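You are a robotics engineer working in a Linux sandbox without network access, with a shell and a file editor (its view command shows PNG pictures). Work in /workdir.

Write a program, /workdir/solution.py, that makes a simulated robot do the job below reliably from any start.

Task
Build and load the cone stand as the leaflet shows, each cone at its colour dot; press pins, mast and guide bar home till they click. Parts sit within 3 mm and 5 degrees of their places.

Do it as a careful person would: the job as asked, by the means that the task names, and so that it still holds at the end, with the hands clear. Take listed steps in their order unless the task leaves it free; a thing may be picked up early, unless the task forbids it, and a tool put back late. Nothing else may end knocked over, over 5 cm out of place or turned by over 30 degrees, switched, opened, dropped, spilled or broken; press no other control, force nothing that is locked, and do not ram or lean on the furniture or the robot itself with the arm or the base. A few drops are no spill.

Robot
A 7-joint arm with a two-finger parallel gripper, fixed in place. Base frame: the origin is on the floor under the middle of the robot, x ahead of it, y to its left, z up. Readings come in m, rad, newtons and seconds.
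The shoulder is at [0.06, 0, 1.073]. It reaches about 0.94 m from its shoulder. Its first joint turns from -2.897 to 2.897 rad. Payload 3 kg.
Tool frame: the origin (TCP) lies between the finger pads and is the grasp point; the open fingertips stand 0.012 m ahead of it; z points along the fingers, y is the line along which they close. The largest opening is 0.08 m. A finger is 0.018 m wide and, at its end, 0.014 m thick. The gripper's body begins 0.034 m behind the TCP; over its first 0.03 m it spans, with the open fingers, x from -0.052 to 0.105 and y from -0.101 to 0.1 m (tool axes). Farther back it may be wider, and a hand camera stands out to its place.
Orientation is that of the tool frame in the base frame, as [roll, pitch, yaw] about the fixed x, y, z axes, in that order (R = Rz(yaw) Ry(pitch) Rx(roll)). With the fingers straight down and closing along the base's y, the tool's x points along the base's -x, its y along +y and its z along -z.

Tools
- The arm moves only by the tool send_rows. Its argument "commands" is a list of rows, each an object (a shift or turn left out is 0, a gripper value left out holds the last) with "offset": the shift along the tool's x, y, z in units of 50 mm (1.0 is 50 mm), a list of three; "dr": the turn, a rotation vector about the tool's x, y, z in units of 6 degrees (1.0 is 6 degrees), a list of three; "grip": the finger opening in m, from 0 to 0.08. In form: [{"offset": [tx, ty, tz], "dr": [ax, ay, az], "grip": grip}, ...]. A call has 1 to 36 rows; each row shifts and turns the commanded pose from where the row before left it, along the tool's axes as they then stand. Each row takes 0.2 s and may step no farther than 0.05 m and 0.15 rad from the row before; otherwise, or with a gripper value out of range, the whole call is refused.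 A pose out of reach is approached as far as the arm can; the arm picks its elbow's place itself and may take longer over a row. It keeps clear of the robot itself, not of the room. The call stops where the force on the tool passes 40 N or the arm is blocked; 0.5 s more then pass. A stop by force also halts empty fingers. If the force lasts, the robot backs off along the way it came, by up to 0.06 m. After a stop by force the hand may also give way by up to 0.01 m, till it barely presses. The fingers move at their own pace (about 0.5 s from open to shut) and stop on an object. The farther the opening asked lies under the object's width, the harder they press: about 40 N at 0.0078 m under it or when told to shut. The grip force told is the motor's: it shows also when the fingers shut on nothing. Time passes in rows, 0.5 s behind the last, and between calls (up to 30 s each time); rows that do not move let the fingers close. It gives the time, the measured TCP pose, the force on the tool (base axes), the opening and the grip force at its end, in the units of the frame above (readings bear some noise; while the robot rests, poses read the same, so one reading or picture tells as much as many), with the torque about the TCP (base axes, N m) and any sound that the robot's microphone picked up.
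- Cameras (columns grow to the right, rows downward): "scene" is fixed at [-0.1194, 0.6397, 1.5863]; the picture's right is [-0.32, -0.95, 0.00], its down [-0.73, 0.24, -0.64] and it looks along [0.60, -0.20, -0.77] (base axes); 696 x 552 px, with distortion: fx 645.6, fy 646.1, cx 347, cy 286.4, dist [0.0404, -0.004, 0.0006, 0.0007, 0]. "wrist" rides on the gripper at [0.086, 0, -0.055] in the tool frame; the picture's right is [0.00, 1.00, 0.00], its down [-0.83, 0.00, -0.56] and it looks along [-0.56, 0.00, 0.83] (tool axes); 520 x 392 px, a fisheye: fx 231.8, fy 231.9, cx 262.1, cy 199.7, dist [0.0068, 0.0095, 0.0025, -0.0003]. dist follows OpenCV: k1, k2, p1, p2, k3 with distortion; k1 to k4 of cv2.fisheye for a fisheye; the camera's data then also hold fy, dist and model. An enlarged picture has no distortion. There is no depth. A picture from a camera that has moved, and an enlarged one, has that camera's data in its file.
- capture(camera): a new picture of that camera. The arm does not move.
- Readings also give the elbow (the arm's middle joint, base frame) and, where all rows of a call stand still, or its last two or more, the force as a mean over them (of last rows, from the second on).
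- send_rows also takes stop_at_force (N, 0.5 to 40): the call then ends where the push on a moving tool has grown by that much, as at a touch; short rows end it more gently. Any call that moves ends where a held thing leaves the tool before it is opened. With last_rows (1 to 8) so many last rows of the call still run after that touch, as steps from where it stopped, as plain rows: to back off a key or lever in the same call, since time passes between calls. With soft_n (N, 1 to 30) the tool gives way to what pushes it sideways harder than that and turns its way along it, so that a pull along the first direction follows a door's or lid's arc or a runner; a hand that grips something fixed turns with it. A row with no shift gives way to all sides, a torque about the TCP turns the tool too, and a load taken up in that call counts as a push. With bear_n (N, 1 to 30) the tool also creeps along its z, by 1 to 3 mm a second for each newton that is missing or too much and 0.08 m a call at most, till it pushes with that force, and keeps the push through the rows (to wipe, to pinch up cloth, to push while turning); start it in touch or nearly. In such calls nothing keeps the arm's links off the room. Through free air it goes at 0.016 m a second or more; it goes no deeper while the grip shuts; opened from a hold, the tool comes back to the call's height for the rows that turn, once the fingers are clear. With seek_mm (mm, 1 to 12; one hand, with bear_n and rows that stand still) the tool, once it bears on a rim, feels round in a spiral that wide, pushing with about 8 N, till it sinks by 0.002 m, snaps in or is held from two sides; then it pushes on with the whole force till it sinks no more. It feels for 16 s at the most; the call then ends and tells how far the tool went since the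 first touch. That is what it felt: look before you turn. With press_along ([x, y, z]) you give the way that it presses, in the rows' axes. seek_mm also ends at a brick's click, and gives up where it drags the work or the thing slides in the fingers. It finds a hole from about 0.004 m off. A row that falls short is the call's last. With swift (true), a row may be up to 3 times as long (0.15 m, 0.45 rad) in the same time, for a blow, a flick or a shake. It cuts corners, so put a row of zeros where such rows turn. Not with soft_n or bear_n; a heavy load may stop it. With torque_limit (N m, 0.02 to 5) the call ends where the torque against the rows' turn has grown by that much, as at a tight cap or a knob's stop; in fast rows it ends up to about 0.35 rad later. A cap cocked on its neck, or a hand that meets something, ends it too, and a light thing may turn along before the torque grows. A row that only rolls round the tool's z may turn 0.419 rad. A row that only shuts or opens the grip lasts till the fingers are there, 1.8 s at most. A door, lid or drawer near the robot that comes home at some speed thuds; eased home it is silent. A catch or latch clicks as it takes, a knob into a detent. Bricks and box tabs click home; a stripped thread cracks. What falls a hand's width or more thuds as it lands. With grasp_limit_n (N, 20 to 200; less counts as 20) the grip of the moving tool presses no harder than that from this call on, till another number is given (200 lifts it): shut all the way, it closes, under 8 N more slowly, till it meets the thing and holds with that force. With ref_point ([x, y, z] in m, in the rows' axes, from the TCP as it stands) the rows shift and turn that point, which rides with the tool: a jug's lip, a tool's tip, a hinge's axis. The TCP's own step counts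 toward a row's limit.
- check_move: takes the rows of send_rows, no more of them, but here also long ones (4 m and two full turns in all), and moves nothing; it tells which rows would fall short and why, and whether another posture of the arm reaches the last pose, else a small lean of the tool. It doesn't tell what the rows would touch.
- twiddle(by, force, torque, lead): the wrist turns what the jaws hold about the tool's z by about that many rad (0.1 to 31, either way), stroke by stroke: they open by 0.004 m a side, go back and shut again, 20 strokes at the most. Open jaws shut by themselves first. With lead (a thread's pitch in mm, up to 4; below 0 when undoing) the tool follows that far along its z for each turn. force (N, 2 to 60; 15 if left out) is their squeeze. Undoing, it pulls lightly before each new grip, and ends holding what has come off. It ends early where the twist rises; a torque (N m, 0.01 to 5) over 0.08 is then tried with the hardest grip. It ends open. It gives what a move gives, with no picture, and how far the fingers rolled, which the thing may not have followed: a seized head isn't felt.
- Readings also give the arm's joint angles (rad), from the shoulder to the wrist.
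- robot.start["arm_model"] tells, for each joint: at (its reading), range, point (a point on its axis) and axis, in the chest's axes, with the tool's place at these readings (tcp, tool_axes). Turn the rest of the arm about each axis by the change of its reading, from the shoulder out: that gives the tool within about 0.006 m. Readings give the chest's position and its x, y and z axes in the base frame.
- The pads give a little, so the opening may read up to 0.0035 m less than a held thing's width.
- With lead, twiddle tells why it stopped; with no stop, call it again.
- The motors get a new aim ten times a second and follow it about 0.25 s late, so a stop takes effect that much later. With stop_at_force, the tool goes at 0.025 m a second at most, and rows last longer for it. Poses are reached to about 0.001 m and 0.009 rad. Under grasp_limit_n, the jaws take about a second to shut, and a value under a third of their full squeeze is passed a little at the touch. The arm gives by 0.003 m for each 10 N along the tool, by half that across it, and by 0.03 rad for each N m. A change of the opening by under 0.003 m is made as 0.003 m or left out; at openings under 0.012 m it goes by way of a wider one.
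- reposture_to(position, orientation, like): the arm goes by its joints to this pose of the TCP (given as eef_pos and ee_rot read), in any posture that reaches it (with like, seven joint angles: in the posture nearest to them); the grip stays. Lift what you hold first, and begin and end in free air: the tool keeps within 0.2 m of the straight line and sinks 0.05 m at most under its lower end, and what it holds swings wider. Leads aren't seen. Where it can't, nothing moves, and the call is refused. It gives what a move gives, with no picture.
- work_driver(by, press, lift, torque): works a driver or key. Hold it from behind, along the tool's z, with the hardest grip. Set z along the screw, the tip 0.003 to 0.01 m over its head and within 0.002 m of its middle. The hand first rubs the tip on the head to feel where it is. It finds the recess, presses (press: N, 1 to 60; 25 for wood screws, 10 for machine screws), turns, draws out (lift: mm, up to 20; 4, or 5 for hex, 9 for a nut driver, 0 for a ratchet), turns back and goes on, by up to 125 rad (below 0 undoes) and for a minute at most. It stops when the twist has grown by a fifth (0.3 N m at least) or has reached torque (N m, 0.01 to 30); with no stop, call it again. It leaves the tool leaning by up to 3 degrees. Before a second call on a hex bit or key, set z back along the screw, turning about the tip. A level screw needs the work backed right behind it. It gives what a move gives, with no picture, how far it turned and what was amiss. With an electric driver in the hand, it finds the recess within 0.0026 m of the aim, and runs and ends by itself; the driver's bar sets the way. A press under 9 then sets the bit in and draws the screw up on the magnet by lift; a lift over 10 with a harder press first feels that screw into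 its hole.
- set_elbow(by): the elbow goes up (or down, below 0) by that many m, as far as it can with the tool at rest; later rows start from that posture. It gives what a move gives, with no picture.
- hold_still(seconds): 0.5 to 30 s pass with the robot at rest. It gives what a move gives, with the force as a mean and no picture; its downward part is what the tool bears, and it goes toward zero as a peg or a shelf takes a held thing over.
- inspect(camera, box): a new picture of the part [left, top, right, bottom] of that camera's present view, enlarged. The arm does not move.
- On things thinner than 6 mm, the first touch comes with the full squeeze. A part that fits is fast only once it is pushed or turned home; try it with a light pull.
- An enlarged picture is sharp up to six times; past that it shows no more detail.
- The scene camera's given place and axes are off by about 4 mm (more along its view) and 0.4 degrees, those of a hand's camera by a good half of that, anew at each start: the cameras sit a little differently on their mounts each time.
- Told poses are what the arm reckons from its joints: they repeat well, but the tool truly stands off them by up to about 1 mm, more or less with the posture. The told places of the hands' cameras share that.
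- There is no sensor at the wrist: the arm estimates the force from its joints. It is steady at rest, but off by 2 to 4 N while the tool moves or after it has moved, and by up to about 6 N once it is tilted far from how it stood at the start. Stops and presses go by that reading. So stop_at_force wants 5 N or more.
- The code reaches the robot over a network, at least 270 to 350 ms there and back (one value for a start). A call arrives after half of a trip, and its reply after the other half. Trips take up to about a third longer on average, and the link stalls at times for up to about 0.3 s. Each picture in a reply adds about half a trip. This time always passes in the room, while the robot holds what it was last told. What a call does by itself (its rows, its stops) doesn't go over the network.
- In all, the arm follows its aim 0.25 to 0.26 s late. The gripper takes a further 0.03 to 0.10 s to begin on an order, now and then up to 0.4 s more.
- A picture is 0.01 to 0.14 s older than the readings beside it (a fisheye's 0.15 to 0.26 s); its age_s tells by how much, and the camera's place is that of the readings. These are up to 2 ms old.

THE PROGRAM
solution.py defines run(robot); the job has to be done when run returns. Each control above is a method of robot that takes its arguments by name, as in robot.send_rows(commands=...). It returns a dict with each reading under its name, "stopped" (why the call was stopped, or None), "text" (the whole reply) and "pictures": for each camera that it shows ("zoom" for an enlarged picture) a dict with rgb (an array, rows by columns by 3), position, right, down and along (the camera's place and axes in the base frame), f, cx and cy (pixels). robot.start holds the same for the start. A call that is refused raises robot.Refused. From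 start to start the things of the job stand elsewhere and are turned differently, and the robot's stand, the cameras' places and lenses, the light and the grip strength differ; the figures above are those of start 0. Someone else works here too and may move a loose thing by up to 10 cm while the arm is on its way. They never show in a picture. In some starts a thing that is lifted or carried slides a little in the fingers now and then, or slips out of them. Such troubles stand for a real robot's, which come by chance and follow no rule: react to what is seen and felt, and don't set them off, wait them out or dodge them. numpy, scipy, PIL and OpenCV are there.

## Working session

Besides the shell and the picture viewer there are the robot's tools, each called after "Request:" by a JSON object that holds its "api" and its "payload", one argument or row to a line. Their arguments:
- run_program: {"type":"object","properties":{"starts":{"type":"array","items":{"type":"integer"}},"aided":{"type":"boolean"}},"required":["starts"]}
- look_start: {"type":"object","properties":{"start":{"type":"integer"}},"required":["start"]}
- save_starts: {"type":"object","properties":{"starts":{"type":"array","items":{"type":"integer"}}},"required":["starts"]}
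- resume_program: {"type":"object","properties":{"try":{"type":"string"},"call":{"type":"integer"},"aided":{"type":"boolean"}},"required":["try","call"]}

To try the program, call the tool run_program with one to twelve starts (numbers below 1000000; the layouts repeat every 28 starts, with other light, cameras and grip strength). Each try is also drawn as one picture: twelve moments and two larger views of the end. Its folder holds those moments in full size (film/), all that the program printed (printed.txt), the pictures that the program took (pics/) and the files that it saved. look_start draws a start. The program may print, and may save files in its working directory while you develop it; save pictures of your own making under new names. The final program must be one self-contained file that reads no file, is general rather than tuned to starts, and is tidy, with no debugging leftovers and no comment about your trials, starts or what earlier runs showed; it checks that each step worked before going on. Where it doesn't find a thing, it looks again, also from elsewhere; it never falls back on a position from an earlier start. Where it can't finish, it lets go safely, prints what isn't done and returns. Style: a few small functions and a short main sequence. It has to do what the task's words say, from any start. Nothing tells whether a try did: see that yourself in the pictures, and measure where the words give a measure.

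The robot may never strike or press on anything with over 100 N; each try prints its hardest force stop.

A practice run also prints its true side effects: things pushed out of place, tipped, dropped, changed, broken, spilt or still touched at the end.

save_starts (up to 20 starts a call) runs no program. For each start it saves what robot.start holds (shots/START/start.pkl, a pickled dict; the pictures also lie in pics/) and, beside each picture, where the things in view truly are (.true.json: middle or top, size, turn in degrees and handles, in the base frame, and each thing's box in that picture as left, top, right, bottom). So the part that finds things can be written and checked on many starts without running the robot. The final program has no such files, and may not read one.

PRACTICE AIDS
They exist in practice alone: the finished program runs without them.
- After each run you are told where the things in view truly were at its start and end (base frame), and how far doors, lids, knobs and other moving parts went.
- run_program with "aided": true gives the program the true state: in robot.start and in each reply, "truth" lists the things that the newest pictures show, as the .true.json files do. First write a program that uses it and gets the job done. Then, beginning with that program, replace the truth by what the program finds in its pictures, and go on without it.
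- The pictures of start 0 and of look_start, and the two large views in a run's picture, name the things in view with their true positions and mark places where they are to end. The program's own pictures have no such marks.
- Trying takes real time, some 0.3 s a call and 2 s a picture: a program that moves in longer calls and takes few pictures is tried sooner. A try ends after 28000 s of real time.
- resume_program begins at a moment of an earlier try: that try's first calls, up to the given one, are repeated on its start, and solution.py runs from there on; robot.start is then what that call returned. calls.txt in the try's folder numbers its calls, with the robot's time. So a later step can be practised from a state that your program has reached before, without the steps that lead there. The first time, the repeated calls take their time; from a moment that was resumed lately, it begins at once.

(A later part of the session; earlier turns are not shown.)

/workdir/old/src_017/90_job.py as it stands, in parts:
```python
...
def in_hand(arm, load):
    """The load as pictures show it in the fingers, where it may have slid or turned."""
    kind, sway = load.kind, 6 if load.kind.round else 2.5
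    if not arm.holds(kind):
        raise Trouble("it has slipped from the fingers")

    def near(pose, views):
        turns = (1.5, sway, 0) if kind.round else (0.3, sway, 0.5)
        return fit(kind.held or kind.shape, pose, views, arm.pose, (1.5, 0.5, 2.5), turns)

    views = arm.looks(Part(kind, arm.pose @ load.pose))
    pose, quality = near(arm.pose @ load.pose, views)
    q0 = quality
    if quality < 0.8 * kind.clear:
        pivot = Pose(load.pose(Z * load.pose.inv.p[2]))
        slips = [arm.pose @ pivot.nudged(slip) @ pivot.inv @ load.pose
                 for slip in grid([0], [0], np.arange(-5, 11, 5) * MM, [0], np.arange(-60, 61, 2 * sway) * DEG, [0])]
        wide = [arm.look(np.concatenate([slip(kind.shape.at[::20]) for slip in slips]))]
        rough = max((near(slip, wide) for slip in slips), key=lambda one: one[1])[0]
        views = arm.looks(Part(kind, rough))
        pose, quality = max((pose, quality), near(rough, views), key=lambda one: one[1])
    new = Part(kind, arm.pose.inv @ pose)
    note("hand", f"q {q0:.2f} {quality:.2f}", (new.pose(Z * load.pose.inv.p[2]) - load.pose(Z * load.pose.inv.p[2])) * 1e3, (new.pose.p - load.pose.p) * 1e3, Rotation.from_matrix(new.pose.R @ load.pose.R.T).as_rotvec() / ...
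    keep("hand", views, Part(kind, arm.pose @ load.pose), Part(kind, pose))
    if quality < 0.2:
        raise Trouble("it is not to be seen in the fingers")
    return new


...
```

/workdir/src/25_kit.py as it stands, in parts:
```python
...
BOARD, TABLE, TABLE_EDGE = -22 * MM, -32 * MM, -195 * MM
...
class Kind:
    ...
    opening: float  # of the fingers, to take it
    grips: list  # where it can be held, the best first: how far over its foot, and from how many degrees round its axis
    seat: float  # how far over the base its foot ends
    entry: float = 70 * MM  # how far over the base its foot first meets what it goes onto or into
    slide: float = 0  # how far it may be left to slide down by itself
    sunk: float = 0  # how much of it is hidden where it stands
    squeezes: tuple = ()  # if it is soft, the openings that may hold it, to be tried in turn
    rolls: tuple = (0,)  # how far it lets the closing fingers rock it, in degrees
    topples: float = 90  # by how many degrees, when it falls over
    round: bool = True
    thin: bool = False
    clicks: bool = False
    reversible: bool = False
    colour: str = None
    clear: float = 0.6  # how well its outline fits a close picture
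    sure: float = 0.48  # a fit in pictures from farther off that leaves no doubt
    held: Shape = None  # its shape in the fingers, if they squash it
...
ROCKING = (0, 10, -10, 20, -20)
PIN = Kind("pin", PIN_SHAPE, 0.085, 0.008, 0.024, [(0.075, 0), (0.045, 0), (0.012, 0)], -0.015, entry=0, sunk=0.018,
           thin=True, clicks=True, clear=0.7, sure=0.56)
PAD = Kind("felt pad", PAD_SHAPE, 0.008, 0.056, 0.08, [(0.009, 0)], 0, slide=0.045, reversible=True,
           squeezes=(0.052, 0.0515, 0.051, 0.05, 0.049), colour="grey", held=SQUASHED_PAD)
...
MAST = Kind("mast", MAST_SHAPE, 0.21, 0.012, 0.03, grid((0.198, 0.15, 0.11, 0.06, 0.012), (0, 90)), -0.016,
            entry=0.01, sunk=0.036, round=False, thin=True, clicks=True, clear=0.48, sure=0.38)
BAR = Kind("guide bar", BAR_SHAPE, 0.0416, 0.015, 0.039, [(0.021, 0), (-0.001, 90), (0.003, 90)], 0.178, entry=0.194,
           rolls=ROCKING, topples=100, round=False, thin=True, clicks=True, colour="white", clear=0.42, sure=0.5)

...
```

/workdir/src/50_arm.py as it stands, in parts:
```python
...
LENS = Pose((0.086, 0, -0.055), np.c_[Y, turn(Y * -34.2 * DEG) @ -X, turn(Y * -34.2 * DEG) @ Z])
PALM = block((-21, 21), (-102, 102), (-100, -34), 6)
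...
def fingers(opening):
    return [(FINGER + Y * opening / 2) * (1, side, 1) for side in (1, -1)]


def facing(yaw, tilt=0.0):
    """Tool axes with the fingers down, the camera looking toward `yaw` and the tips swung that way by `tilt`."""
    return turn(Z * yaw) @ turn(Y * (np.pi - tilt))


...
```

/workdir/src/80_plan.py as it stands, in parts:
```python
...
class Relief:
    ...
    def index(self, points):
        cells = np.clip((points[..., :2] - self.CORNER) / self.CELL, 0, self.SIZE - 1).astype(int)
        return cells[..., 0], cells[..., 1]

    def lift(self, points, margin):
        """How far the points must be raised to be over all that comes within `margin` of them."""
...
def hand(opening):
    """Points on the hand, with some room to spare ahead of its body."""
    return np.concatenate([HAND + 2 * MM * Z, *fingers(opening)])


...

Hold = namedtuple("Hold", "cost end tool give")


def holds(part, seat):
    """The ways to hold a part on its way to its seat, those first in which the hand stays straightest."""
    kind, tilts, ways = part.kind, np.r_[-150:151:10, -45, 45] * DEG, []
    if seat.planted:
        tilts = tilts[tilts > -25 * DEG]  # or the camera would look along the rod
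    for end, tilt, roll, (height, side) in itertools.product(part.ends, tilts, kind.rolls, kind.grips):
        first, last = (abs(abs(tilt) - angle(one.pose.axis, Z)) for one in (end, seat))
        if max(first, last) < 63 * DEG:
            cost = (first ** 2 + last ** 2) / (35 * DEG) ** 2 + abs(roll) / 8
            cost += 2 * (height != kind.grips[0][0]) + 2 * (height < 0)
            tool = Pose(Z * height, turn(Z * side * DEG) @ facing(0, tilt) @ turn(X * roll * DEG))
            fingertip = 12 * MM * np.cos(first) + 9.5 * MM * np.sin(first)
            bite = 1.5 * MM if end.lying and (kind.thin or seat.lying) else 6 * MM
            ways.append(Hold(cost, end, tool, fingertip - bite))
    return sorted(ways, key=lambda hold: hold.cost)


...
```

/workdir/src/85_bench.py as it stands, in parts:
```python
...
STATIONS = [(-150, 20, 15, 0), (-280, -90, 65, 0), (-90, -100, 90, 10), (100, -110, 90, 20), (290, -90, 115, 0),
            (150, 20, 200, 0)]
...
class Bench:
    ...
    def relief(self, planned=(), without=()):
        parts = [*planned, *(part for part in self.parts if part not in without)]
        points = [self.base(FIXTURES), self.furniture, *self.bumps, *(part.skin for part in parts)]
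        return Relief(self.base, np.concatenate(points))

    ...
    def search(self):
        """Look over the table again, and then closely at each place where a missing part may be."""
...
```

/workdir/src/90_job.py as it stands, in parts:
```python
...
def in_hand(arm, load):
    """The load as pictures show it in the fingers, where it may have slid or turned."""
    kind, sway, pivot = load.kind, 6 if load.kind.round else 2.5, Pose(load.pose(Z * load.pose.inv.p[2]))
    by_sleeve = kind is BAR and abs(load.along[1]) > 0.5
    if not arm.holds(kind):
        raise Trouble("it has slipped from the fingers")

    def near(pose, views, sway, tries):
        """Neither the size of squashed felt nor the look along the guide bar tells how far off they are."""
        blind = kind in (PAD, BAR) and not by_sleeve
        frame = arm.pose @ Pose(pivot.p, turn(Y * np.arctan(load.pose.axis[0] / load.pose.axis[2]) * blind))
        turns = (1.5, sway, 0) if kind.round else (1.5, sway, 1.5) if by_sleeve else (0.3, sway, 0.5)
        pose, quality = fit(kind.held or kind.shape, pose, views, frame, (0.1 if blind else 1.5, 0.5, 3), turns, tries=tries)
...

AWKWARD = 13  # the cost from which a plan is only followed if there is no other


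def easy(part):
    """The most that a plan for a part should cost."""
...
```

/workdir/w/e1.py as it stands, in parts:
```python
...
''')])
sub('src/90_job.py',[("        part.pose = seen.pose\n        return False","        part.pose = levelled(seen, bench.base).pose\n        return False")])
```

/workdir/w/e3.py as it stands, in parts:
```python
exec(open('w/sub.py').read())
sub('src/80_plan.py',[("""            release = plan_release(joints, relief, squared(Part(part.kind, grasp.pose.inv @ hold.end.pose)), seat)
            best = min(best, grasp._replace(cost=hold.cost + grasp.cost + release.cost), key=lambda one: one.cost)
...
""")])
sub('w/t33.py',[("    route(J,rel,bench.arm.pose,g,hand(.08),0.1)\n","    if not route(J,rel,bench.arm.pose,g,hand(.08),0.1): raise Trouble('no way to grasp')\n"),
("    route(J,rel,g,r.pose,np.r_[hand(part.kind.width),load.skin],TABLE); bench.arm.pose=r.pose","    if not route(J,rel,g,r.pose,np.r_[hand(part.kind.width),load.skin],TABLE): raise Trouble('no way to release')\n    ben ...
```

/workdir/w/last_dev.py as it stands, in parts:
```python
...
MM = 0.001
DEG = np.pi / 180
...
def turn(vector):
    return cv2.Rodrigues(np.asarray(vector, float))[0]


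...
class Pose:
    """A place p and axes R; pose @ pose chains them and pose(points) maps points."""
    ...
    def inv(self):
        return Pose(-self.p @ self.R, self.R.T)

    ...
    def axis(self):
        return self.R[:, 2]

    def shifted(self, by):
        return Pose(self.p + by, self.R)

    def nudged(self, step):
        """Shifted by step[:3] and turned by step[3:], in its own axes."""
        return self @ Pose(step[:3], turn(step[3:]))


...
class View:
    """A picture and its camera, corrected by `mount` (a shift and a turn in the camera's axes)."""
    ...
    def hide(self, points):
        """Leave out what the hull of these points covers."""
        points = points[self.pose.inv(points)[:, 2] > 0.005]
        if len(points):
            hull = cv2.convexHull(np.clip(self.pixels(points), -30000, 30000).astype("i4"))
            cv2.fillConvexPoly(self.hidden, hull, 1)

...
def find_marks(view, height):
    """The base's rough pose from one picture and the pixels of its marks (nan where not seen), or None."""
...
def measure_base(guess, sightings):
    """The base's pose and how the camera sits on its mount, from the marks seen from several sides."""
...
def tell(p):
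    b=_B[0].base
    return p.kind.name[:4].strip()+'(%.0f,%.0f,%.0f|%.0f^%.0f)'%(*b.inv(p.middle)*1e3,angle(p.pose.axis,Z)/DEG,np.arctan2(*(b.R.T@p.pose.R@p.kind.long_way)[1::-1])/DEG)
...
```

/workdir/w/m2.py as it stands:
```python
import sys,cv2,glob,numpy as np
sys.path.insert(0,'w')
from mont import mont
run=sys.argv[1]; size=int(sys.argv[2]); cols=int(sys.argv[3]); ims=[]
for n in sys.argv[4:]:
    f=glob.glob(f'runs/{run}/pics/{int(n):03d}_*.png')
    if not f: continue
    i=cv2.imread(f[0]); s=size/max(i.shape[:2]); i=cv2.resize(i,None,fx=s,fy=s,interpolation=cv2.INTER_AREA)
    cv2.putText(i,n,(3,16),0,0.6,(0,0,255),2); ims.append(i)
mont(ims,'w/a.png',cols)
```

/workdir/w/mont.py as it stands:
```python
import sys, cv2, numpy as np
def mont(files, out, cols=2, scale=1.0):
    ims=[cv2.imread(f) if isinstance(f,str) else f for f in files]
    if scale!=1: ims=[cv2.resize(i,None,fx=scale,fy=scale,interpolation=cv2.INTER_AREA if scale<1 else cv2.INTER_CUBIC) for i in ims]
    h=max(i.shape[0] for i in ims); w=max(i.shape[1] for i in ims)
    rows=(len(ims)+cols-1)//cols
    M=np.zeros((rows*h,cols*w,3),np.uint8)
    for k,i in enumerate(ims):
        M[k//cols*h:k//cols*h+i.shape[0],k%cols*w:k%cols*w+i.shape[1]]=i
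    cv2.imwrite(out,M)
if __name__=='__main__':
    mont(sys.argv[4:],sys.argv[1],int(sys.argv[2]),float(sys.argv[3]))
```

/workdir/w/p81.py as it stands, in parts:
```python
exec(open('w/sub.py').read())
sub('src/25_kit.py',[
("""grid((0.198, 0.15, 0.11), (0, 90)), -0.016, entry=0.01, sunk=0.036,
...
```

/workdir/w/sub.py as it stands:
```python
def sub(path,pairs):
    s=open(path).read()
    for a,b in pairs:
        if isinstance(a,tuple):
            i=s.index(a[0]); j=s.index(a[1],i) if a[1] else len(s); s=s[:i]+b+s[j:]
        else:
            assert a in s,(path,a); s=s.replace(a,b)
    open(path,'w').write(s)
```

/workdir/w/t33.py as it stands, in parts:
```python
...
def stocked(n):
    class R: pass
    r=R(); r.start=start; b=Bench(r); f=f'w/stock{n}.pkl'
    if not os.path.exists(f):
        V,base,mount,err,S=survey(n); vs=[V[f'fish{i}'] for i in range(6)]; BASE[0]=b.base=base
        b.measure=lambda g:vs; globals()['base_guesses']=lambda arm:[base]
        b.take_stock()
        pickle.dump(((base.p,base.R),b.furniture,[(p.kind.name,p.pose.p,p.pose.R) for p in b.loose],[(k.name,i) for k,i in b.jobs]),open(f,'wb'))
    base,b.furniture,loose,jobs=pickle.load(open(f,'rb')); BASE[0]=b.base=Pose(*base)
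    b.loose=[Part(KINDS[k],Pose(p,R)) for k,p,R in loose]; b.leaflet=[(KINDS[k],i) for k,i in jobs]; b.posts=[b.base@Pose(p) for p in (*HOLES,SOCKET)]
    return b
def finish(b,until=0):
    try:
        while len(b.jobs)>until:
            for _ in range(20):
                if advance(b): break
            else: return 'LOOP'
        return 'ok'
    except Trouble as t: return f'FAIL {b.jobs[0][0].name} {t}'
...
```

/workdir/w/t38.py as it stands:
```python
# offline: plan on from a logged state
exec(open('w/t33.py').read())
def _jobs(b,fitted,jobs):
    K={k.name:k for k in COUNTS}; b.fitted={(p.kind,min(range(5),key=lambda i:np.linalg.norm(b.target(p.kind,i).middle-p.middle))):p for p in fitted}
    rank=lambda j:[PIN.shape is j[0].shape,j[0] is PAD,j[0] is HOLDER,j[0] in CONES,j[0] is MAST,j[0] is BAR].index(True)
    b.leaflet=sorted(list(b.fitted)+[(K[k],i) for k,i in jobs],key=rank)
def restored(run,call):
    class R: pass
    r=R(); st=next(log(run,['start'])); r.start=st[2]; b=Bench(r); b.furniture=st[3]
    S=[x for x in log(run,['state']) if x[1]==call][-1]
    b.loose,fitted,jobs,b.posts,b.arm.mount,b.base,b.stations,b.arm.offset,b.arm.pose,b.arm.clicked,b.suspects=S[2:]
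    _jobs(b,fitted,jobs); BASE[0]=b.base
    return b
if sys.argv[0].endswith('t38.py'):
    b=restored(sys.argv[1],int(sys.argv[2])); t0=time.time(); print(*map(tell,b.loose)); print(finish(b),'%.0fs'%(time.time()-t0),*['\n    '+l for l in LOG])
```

```bash
cd /workdir && cat src/30_camera.py | head -45; cat runs/061_start24/pics/002_wrist.json; echo; cat runs/061_start24/pics/003_zoom.json; echo; python3 -c "
import json,pickle
for f in ('scene','wrist'):
  for t in json.load(open(f'shots/24/pics/000_{f}.true.json'))['things']:
    if 'bar' in t['name'] or 'leaf' in t['name'] or 'base' in t['name']: print(t)
s=pickle.load(open('shots/24/start.pkl','rb')); print({k:(v if k!='rgb' else v.shape) for k,v in s['pictures']['wrist'].items()})
"; sed -n 1,68p src/60_base.py | grep -n "def "
```

```text
# ---------------------------------------------------------------- pictures

class View:
    """A picture and its camera, corrected by `mount` (a shift and a turn in the camera's axes)."""

    def __init__(self, data, mount=np.zeros(6)):
        u, _, v = np.linalg.svd(np.stack([data["right"], data["down"], data["along"]], 1))
        self.told = Pose(data["position"], u @ v)
        self.pose = self.told.nudged(mount)
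        self.f = np.array([data["f"], data.get("fy", data["f"])])
        self.centre = np.array([data["cx"], data["cy"]])
        self.model, self.dist = data.get("model"), data.get("dist")
        self.rgb, self.blurs = data["rgb"], {}
        self.hidden = np.zeros(self.rgb.shape[:2], np.uint8)
        if self.model == "fisheye":
            rows, columns = np.indices(self.hidden.shape)
            self.hidden[np.hypot(columns - data["cx"], rows - data["cy"]) > 1.08 * data["f"]] = 1

    def pixels(self, points):
        q = self.pose.inv(points)
        if self.model == "fisheye":
            r = np.maximum(np.hypot(q[..., 0], q[..., 1]), 1e-9)
            t = np.arctan2(r, q[..., 2])
            flat = q[..., :2] * (t * np.polyval([*self.dist[::-1], 1], t * t) / r)[..., None]
        else:
            flat = q[..., :2] / np.maximum(q[..., 2:], 1e-3)
            if self.model:
                flat = flat * (1 + self.dist[0] * (flat ** 2).sum(-1, keepdims=True))
        return flat * self.f + self.centre

    def on_level(self, pixels, height):
        """The points at a height that the pixels show (not for the fisheye)."""
        flat = (pixels - self.centre) / self.f
        if self.model:
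            flat = flat / (1 + self.dist[0] * (flat ** 2).sum(-1, keepdims=True))
        rays = np.c_[flat, np.ones(len(flat))] @ self.pose.R.T
        return self.pose.p + rays * (height - self.pose.p[2]) / np.minimum(rays[:, 2:], -1e-3)

    def hide(self, points):
        """Leave out what the hull of these points covers."""
        points = points[self.pose.inv(points)[:, 2] > 0.005]
        if len(points):
            hull = cv2.convexHull(np.clip(self.pixels(points), -30000, 30000).astype("i4"))
            cv2.fillConvexPoly(self.hidden, hull, 1)

{"position": [0.2399, 0.715, 1.0821], "right": [0.4984, 0.867, 0.0024], "down": [0.7163, -0.4133, 0.5622], "along": [0.4885, -0.2784, -0.827], "f": 231.8, "cx": 262.1, "cy": 199.7, "fy": 231.9, "dist": [0.0068, 0.0095, 0.0025, -0.0003], "model": "fisheye", "age_s": 0.23}
{"position": [0.24, 0.715, 1.0821], "right": [0.4984, 0.867, 0.0024], "down": [0.7163, -0.4133, 0.5622], "along": [0.4885, -0.2784, -0.827], "f": 656.4, "cx": 373.5, "cy": 289.3, "age_s": 0.226}
{'position': array([0.0916, 0.418 , 1.0892]), 'right': array([-0.0022,  1.    , -0.002 ]), 'down': array([0.8278, 0.003 , 0.5612]), 'along': array([ 5.612e-01, -5.000e-04, -8.278e-01]), 'f': 231.8, 'cx': 262.1, 'cy': 199.7, 'fy': 231.9, 'dist': array([ 0.0068,  0.0095,  0.0025, -0.0003]), 'model': 'fisheye', 'age_s': 0.253, 'rgb': (392, 520, 3)}
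7:def spots(view, size):
21:def find_marks(view, height):
42:def base_guesses(arm):
53:def measure_base(guess, sightings):
55:    def base_at(x):
58:    def misses(x):
```

```bash
cd /workdir && cat > w/stock2.py <<'EOF'
# stock2.py RUN... : offline stock from the pictures of a tidy run -> w/stock<n>.pkl
import sys; RUNS=sys.argv[1:]; sys.argv=sys.argv[:1]
exec(open('w/t33.py').read())
def pic(f):
    d=json.load(open(f[:-3]+'json')); d['rgb']=cv2.imread(f)[...,::-1].copy()
    for k in ('position','right','down','along','dist'):
        if k in d: d[k]=np.array(d[k])
    v=View(d)
    for body in [PALM,*fingers(0.08)]: v.hide((v.told@LENS.inv)(body))
    return v
for run in RUNS:
    n=int(run.split('start')[1]); fs=sorted(glob.glob(f'runs/{run}/pics/*.png'))
    wide=[f for f in fs if f.endswith('wrist.png') and '/000_' not in f][:6]
    zoom=[fs[fs.index(f)+1] for f in wide]
    V=[pic(f) for f in wide]; Zs=[pic(f) for f in zoom]
    guess=(V[2].told@LENS.inv)@Pose(np.array([*STATIONS[2][:2],250])*MM,facing(STATIONS[2][2]*DEG,STATIONS[2][3]*DEG)).inv
    guess=Pose(guess.p,turn(Z*np.arctan2(guess.R[1,0],guess.R[0,0])))
    S=[(v,m[1]) for v in Zs for m in [find_marks(v,0.77)] if m]
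    base,mount,err=measure_base(guess,S)
    for v in V: v.pose=v.told.nudged(mount)
    survey=lambda n:({f'fish{i}':v for i,v in enumerate(V)},base,mount,err,S)
    if os.path.exists(f'w/stock{n}.pkl'): os.remove(f'w/stock{n}.pkl')
    try: b=stocked(n); print(n,len(S),'%.2f'%(err*1e3),len(b.loose),*[tell(p) for p in b.loose if p.kind not in (PIN,PAD,MAST)],flush=True)
    except Trouble as t: print(n,'needs search',flush=True)
EOF
time python3 w/stock2.py 061_start24 && time python3 w/t33.py 24
```

```text
24 6 0.28 18 hold(259,-46,-2|0^-70) hold(164,-78,-2|0^160) hold(62,-99,-2|0^-77) hold(432,-145,-16|98^-14) purp(-267,-22,33|0^56) yell(-216,68,33|0^-52) teal(-240,-128,33|0^100) red(-352,44,33|0^33) guid(40,172,-1|0^7)
24 18 ['hold(432,-145,-16|98^-14)'] ok 13s 
    hold(432,-145,-16|98^-14)->hold(117,-0,28|0^0) c4.9 yaw-14 tilt53 up2 | yaw165 tilt45 up0 
    push guid(40,172,-1|0^7) by [40. -0.  0.] yaw90 tilt25 
    guid(80,172,-1|0^7)->guid(270,-60,-1|0^135) c4.4 yaw7 tilt20 up4 | yaw135 tilt0 up0 
    red(-352,44,33|0^33)->red(117,-0,63|0^0) c1.9 yaw130 tilt20 up0 | yaw135 tilt20 up0
real	0m6.161s
user	0m9.221s
sys	0m0.316s

real	0m13.904s
user	0m19.845s
sys	0m0.415s
```

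```bash
cd /workdir && cat > w/t113.py <<'EOF'
import sys; sys.argv=sys.argv[:1]
exec(open('w/t38.py').read())
b=stocked(24); finish(b,6)
bar=[p for p in b.loose if p.kind is BAR][0]
F=b.base.inv(b.furniture); L=F[(F[:,2]<TABLE+0.002)]; print('leaflet foot',L[L[:,0].argmin()]*1e3,L[L[:,0].argmax()]*1e3)
B=F[np.abs(F[:,2]-TABLE-0.0995)<0.001]; B=B[np.abs(B[:,0])>0.38]; print('basket',B.min(0)*1e3,B.max(0)*1e3)
rel=b.relief(); J=b.arm.joints
def table(bar,height,sides,rolls):
  for along in (-100,-60,0,60,100):
    s=''
    for roll in rolls:
        best=(9,None)
        for tilt in range(-50,51,10):
          for side in sides:
            tool=Pose((along*MM,0,height),turn(Z*side*DEG)@facing(0,tilt*DEG)@turn(X*roll*DEG))
            pose=bar.pose@tool
            if pose.axis[2]<-0.45: best=min(best,(max(rel.lift(pose(hand(BAR.opening)),4*MM)+2*MM,0),tilt+1000*(side>90)))
        s+=' %3.0f/%4s'%(best[0]*1e3,best[1])
    print(along,s)
print(tell(bar)); table(bar,0.021,(0,),(-45,-40,-30,-20,-10,0,10,20,30,40,45))
EOF
python3 w/t113.py; python3 w/m2.py 061_start24 680 2 010 267 283 298
```

```text
leaflet foot [-150.     219.134  -31.5  ] [280.    219.134 -31.5  ]
basket [411. 126.  67.] [624. 394.  68.]
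guid(40,172,-1|0^7)
-100   43/ -30  34/   0  25/ -20   4/   0   0/   0  22/  10  47/  10  67/  10  83/  10 112/  10 131/  10
-60   58/ -50  53/ -50  36/   0  18/   0   1/  10  30/  10  55/  10  76/  10  90/  10 120/  10 140/  10
0   34/  30  30/  40  26/   0  22/   0  17/   0  42/  10  68/  10  87/  10 102/  10 132/  10 152/  10
60   33/  40  30/  30  26/  10   5/  10  24/  10  54/  10  79/  10 100/  10 115/  10 144/  10 164/  10
100  201/  40 195/  50 189/  50  40/  40  40/  30  68/  30  90/  20 109/  20 123/  10 153/  10 173/  10
```

View /workdir/w/a.png

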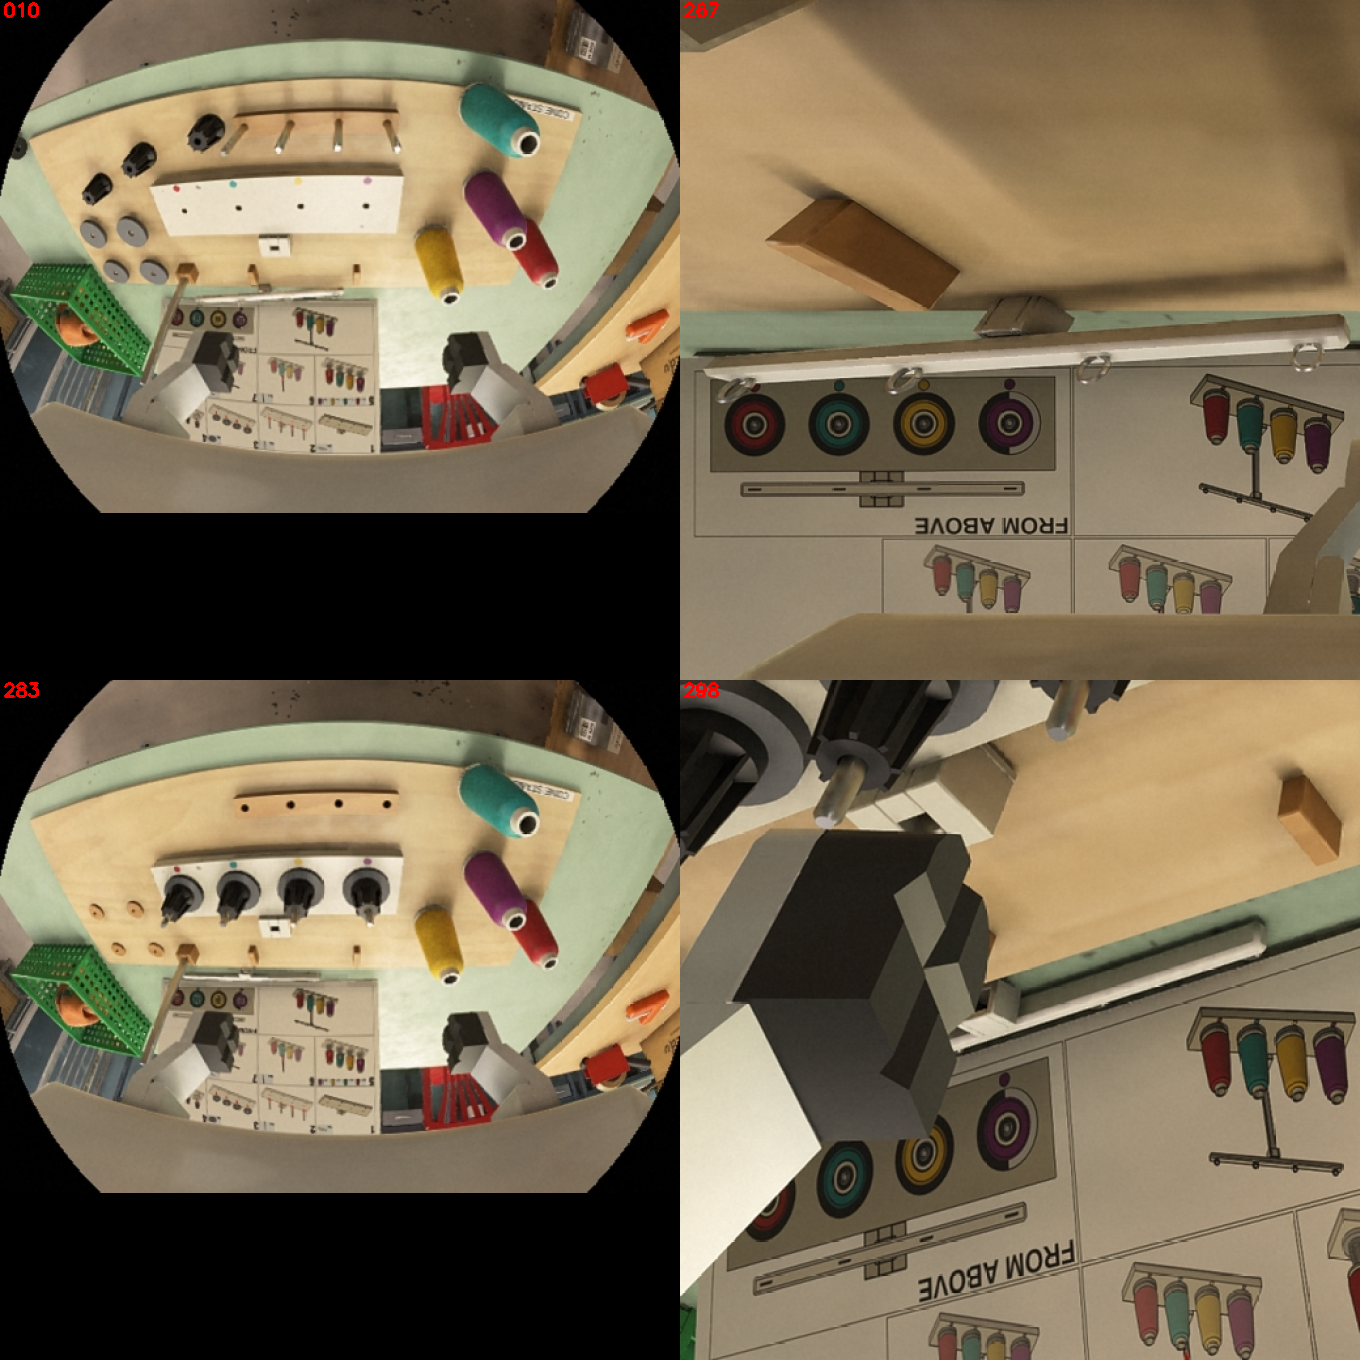

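```bash
cd /workdir && cat > w/e4.py <<'EOF'
exec(open('w/sub.py').read())
sub('src/25_kit.py',[("""    topples: float = 90""","""    offsets: tuple = (0,)  # how far off its middle it can be carried
    topples: float = 90"""),
("""           rolls=ROCKING, topples=100, round=False, thin=True, clicks=True, colour="white", clear=0.42, sure=0.5)""",
"""           rolls=ROCKING, offsets=(0, 0.06, -0.06, 0.095, -0.095), topples=100, round=False, thin=True, clicks=True,
           colour="white", clear=0.42, sure=0.5)""")])
sub('src/80_plan.py',[("""    for end, tilt, roll, (height, side) in itertools.product(part.ends, tilts, kind.rolls, kind.grips):
""","""    grips = [(height, side, offset) for height, side in kind.grips for offset in ((0,) if side else kind.offsets)]
    for end, tilt, roll, (height, side, offset) in itertools.product(part.ends, tilts, kind.rolls, grips):
"""),
("""            cost += 2 * (height != kind.grips[0][0]) + 2 * (height < 0)
            tool = Pose(Z * height, ""","""            cost += 2 * (height != kind.grips[0][0]) + 2 * (height < 0) + AWKWARD * abs(offset) / 0.06
            tool = Pose((offset, 0, height), """),
("""Hold = namedtuple("Hold", "cost end tool give")
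""","""Hold = namedtuple("Hold", "cost end tool give")
AWKWARD = 13  # the cost from which a plan is only followed if there is no other
""")])
sub('src/90_job.py',[("""AWKWARD = 13  # the cost from which a plan is only followed if there is no other


""",""),
("""    kind, sway, pivot = load.kind, 6 if load.kind.round else 2.5, Pose(load.pose(Z * load.pose.inv.p[2]))
    by_sleeve = kind is BAR and abs(load.along[1]) > 0.5
""","""    kind, sway = load.kind, 6 if load.kind.round else 2.5
    pivot, by_sleeve = Pose(load.pose(load.pose.inv.p * (kind is BAR, 0, 1))), kind is BAR and abs(load.along[1]) > 0.5
""")])
EOF
python3 w/e4.py; ./build.sh w/dbg.py; sed -n '/making room/,+8p' src/90_job.py; python3 w/t33.py 24; time python3 w/stock2.py 060_start14 060_start15 060_start16 060_start17 060_start18 060_start19 060_start20 060_start21 061_start22 061_start23 061_start25 061_start26 061_start27 | sed 's/purp.*red([^)]*)//'
```

```text
# ---------------------------------------------------------------- making room

def easy(part):
    """The most that a plan for a part should cost."""
    return 2.8 if part.upright else AWKWARD


def due(bench, kind):
    """The targets of the jobs up to the first one for a kind of part."""
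24 18 ['hold(432,-145,-16|98^-14)'] ok 14s 
    hold(432,-145,-16|98^-14)->hold(117,-0,28|0^0) c4.9 yaw-14 tilt53 up2 | yaw165 tilt45 up0 
    guid(40,172,-1|0^7)->guid(270,-60,-1|0^135) c16.6 yaw-173 tilt10 up3 | yaw135 tilt0 up0 
    red(-352,44,33|0^33)->red(117,-0,63|0^0) c1.9 yaw130 tilt20 up0 | yaw135 tilt20 up0
14 6 0.44 18 hold(240,-73,-2|0^143) hold(226,-22,-2|0^-120) hold(293,-73,-2|0^-102) hold(433,-45,-16|98^-5)  guid(-7,142,-1|0^3)
15 6 0.24 18 hold(166,-104,-2|0^126) hold(360,-64,-2|0^174) hold(232,-79,-2|0^81) hold(247,-24,-2|0^132)  guid(-29,135,-0|8^0)
16 6 0.25 18 hold(101,-101,-2|0^34) hold(385,-130,-2|0^-180) hold(176,-86,-2|0^-15) hold(235,-70,-2|0^144)  guid(4,137,-1|5^171)
17 6 0.54 18 hold(197,-94,-2|0^7) hold(96,-95,-2|0^12) hold(383,-64,-2|0^-115) hold(227,-28,-2|0^62)  guid(-29,135,-1|0^-0)
18 6 0.26 18 hold(292,-48,-2|0^157) hold(176,-86,-2|0^152) hold(381,-83,-2|0^-178) hold(89,-80,-2|0^26)  guid(-18,128,-1|0^12)
19 6 0.22 18 hold(176,-86,-2|0^-62) hold(361,-65,-2|0^-82) hold(60,-75,-2|0^136) hold(277,-62,-1|5^-125)  guid(-30,135,-0|10^-0)
20 6 0.25 18 hold(321,-112,-2|0^43) hold(100,-101,-2|0^-114) hold(253,-74,-2|0^98) hold(153,-97,-2|0^170)  guid(-14,116,-6|0^3)
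21 6 0.36 18 hold(344,-160,-7|22^-92) hold(64,-76,-2|0^-85) hold(281,-56,-2|0^-153) hold(167,170,-2|0^78)  guid(-58,139,-1|0^166)
22 6 0.27 18 hold(93,-93,-2|0^-134) hold(384,-39,-2|0^-109) hold(213,-26,-2|0^-34) hold(268,-27,-2|0^-129)  guid(-57,130,-0|9^4)
23 6 0.24 18 hold(181,-103,-2|0^125) hold(408,-154,-8|16^-25) hold(63,-105,-2|0^125) hold(259,-31,-2|0^-10)  guid(-28,135,-1|5^0)
25 6 0.25 18 hold(229,-104,-2|0^31) hold(301,-31,-2|0^-53) hold(68,-121,-2|0^-130) hold(146,171,-2|0^-85)  guid(-29,135,-1|0^0)
26 6 0.23 18 hold(101,-101,-2|0^25) hold(210,-49,-2|0^4) hold(350,-62,-2|0^48) hold(264,-45,-2|0^-58)  guid(-29,135,-0|6^-0)
27 6 0.25 18 hold(192,-98,-2|0^53) hold(371,-29,-2|0^-13) hold(263,-61,-2|0^156) hold(259,204,-12|0^-157)  guid(-29,135,-1|6^0)
real	1m16.713s
user	2m9.477s
sys	0m0.738s
```

```bash
cd /workdir && cat > w/t114.py <<'EOF'
# offline plans of whole layouts with noise: t114.py TRIES n...
import sys; A=list(map(int,sys.argv[1:])); sys.argv=sys.argv[:1]
exec(open('w/t38.py').read())
import re
for n in A[1:]:
    for k in range(A[0]):
        rng=np.random.default_rng(k); b=stocked(n); LOG.clear(); t0=time.time()
        if k:
            for p in b.loose: p.pose=p.pose.shifted(rng.normal(size=3)*(1,1,0)*(0.3 if p.kind.sunk or p.kind is PAD else 1)*MM)
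            b.furniture=b.furniture+b.base.R@(rng.normal(size=3)*(5,3,0)*MM)
        r=finish(b)
        odd=[l.split(' yaw')[0] for l in LOG if l.startswith('push') or float(re.search(r' c([\d.]+)',l)[1])>3 or not (l.startswith('guid') or re.search(r'->\w+\(-?\d+,-?0,',l))]
        print(n,k,r,'%.0fs'%(time.time()-t0),*odd,flush=True)
EOF
export OMP_NUM_THREADS=1 OPENBLAS_NUM_THREADS=1; (python3 w/t114.py 3 14 15 16 17 18 19 20 24 > w/o1.txt 2>&1 &) ; timeout 570 python3 w/t114.py 3 21 22 23 25 26 27 > w/o2.txt 2>&1; cat w/o1.txt w/o2.txt | cut -c1-420
```

```text
14 0 ok 11s hold(433,-45,-16|98^-5)->hold(117,0,28|0^0) c4.6
14 1 ok 11s hold(434,-43,-16|98^-5)->hold(117,0,28|0^0) c5.0
14 2 ok 13s hold(433,-44,-16|98^-5)->hold(117,0,28|0^0) c5.0
15 0 ok 11s
15 1 ok 11s
15 2 ok 11s
16 0 ok 10s
16 1 ok 10s
16 2 ok 10s
17 0 ok 10s
17 1 ok 10s
17 2 ok 10s
18 0 ok 13s
18 1 ok 14s
18 2 ok 13s
19 0 ok 11s
19 1 ok 11s
19 2 ok 11s
20 0 ok 12s guid(-14,116,-6|0^3)->guid(240,-90,-1|0^0) c3.1
20 1 ok 12s guid(-15,116,-6|0^3)->guid(240,-90,-1|0^0) c3.1
20 2 ok 12s guid(-15,116,-6|0^3)->guid(240,-90,-1|0^0) c3.1
24 0 ok 14s hold(432,-145,-16|98^-14)->hold(117,-0,28|0^0) c4.9 guid(40,172,-1|0^7)->guid(270,-60,-1|0^135) c16.6
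24 1 ok 14s hold(433,-143,-16|98^-14)->hold(117,-0,28|0^0) c4.9 guid(39,172,-1|0^7)->guid(240,-90,-1|0^-0) c17.3
24 2 ok 13s hold(432,-144,-16|98^-14)->hold(117,-0,28|0^0) c4.9 guid(39,171,-1|0^7)->guid(270,-60,-1|0^135) c15.9
21 0 ok 127s mast(166,129,83|0^113)->mast(180,-90,-16|90^0) c7.6 guid(-58,139,-1|0^166)->guid(210,90,-1|0^0) c3.3 mast(180,-90,-16|90^0)->mast(0,58,89|0^0) c4.8
21 1 ok 131s mast(166,129,83|0^113)->mast(180,-90,-16|90^0) c7.6 guid(-59,139,-1|0^166)->guid(210,90,-1|0^0) c3.3 mast(180,-90,-16|90^0)->mast(0,58,89|0^0) c4.8
21 2 ok 132s mast(165,129,83|0^113)->mast(180,-90,-16|90^0) c7.6 guid(-59,138,-1|0^166)->guid(210,90,-1|0^0) c3.3 mast(180,-90,-16|90^0)->mast(0,58,89|0^0) c4.8
22 0 ok 11s
22 1 ok 11s
22 2 ok 12s
23 0 ok 11s
23 1 ok 11s
23 2 ok 11s
25 0 ok 13s hold(146,171,-2|0^-85)->hold(117,0,28|0^0) c5.4
25 1 ok 23s mast(166,129,83|0^134)->mast(180,-90,-16|90^-0) c4.7 mast(180,-90,-16|90^-0)->mast(0,58,89|0^0) c4.8
25 2 ok 13s hold(147,172,-2|0^-85)->hold(117,0,28|0^0) c5.2
26 0 ok 11s
26 1 ok 11s
26 2 ok 12s
27 0 ok 14s hold(259,204,-12|0^-157)->hold(117,0,28|0^0) c3.9
```

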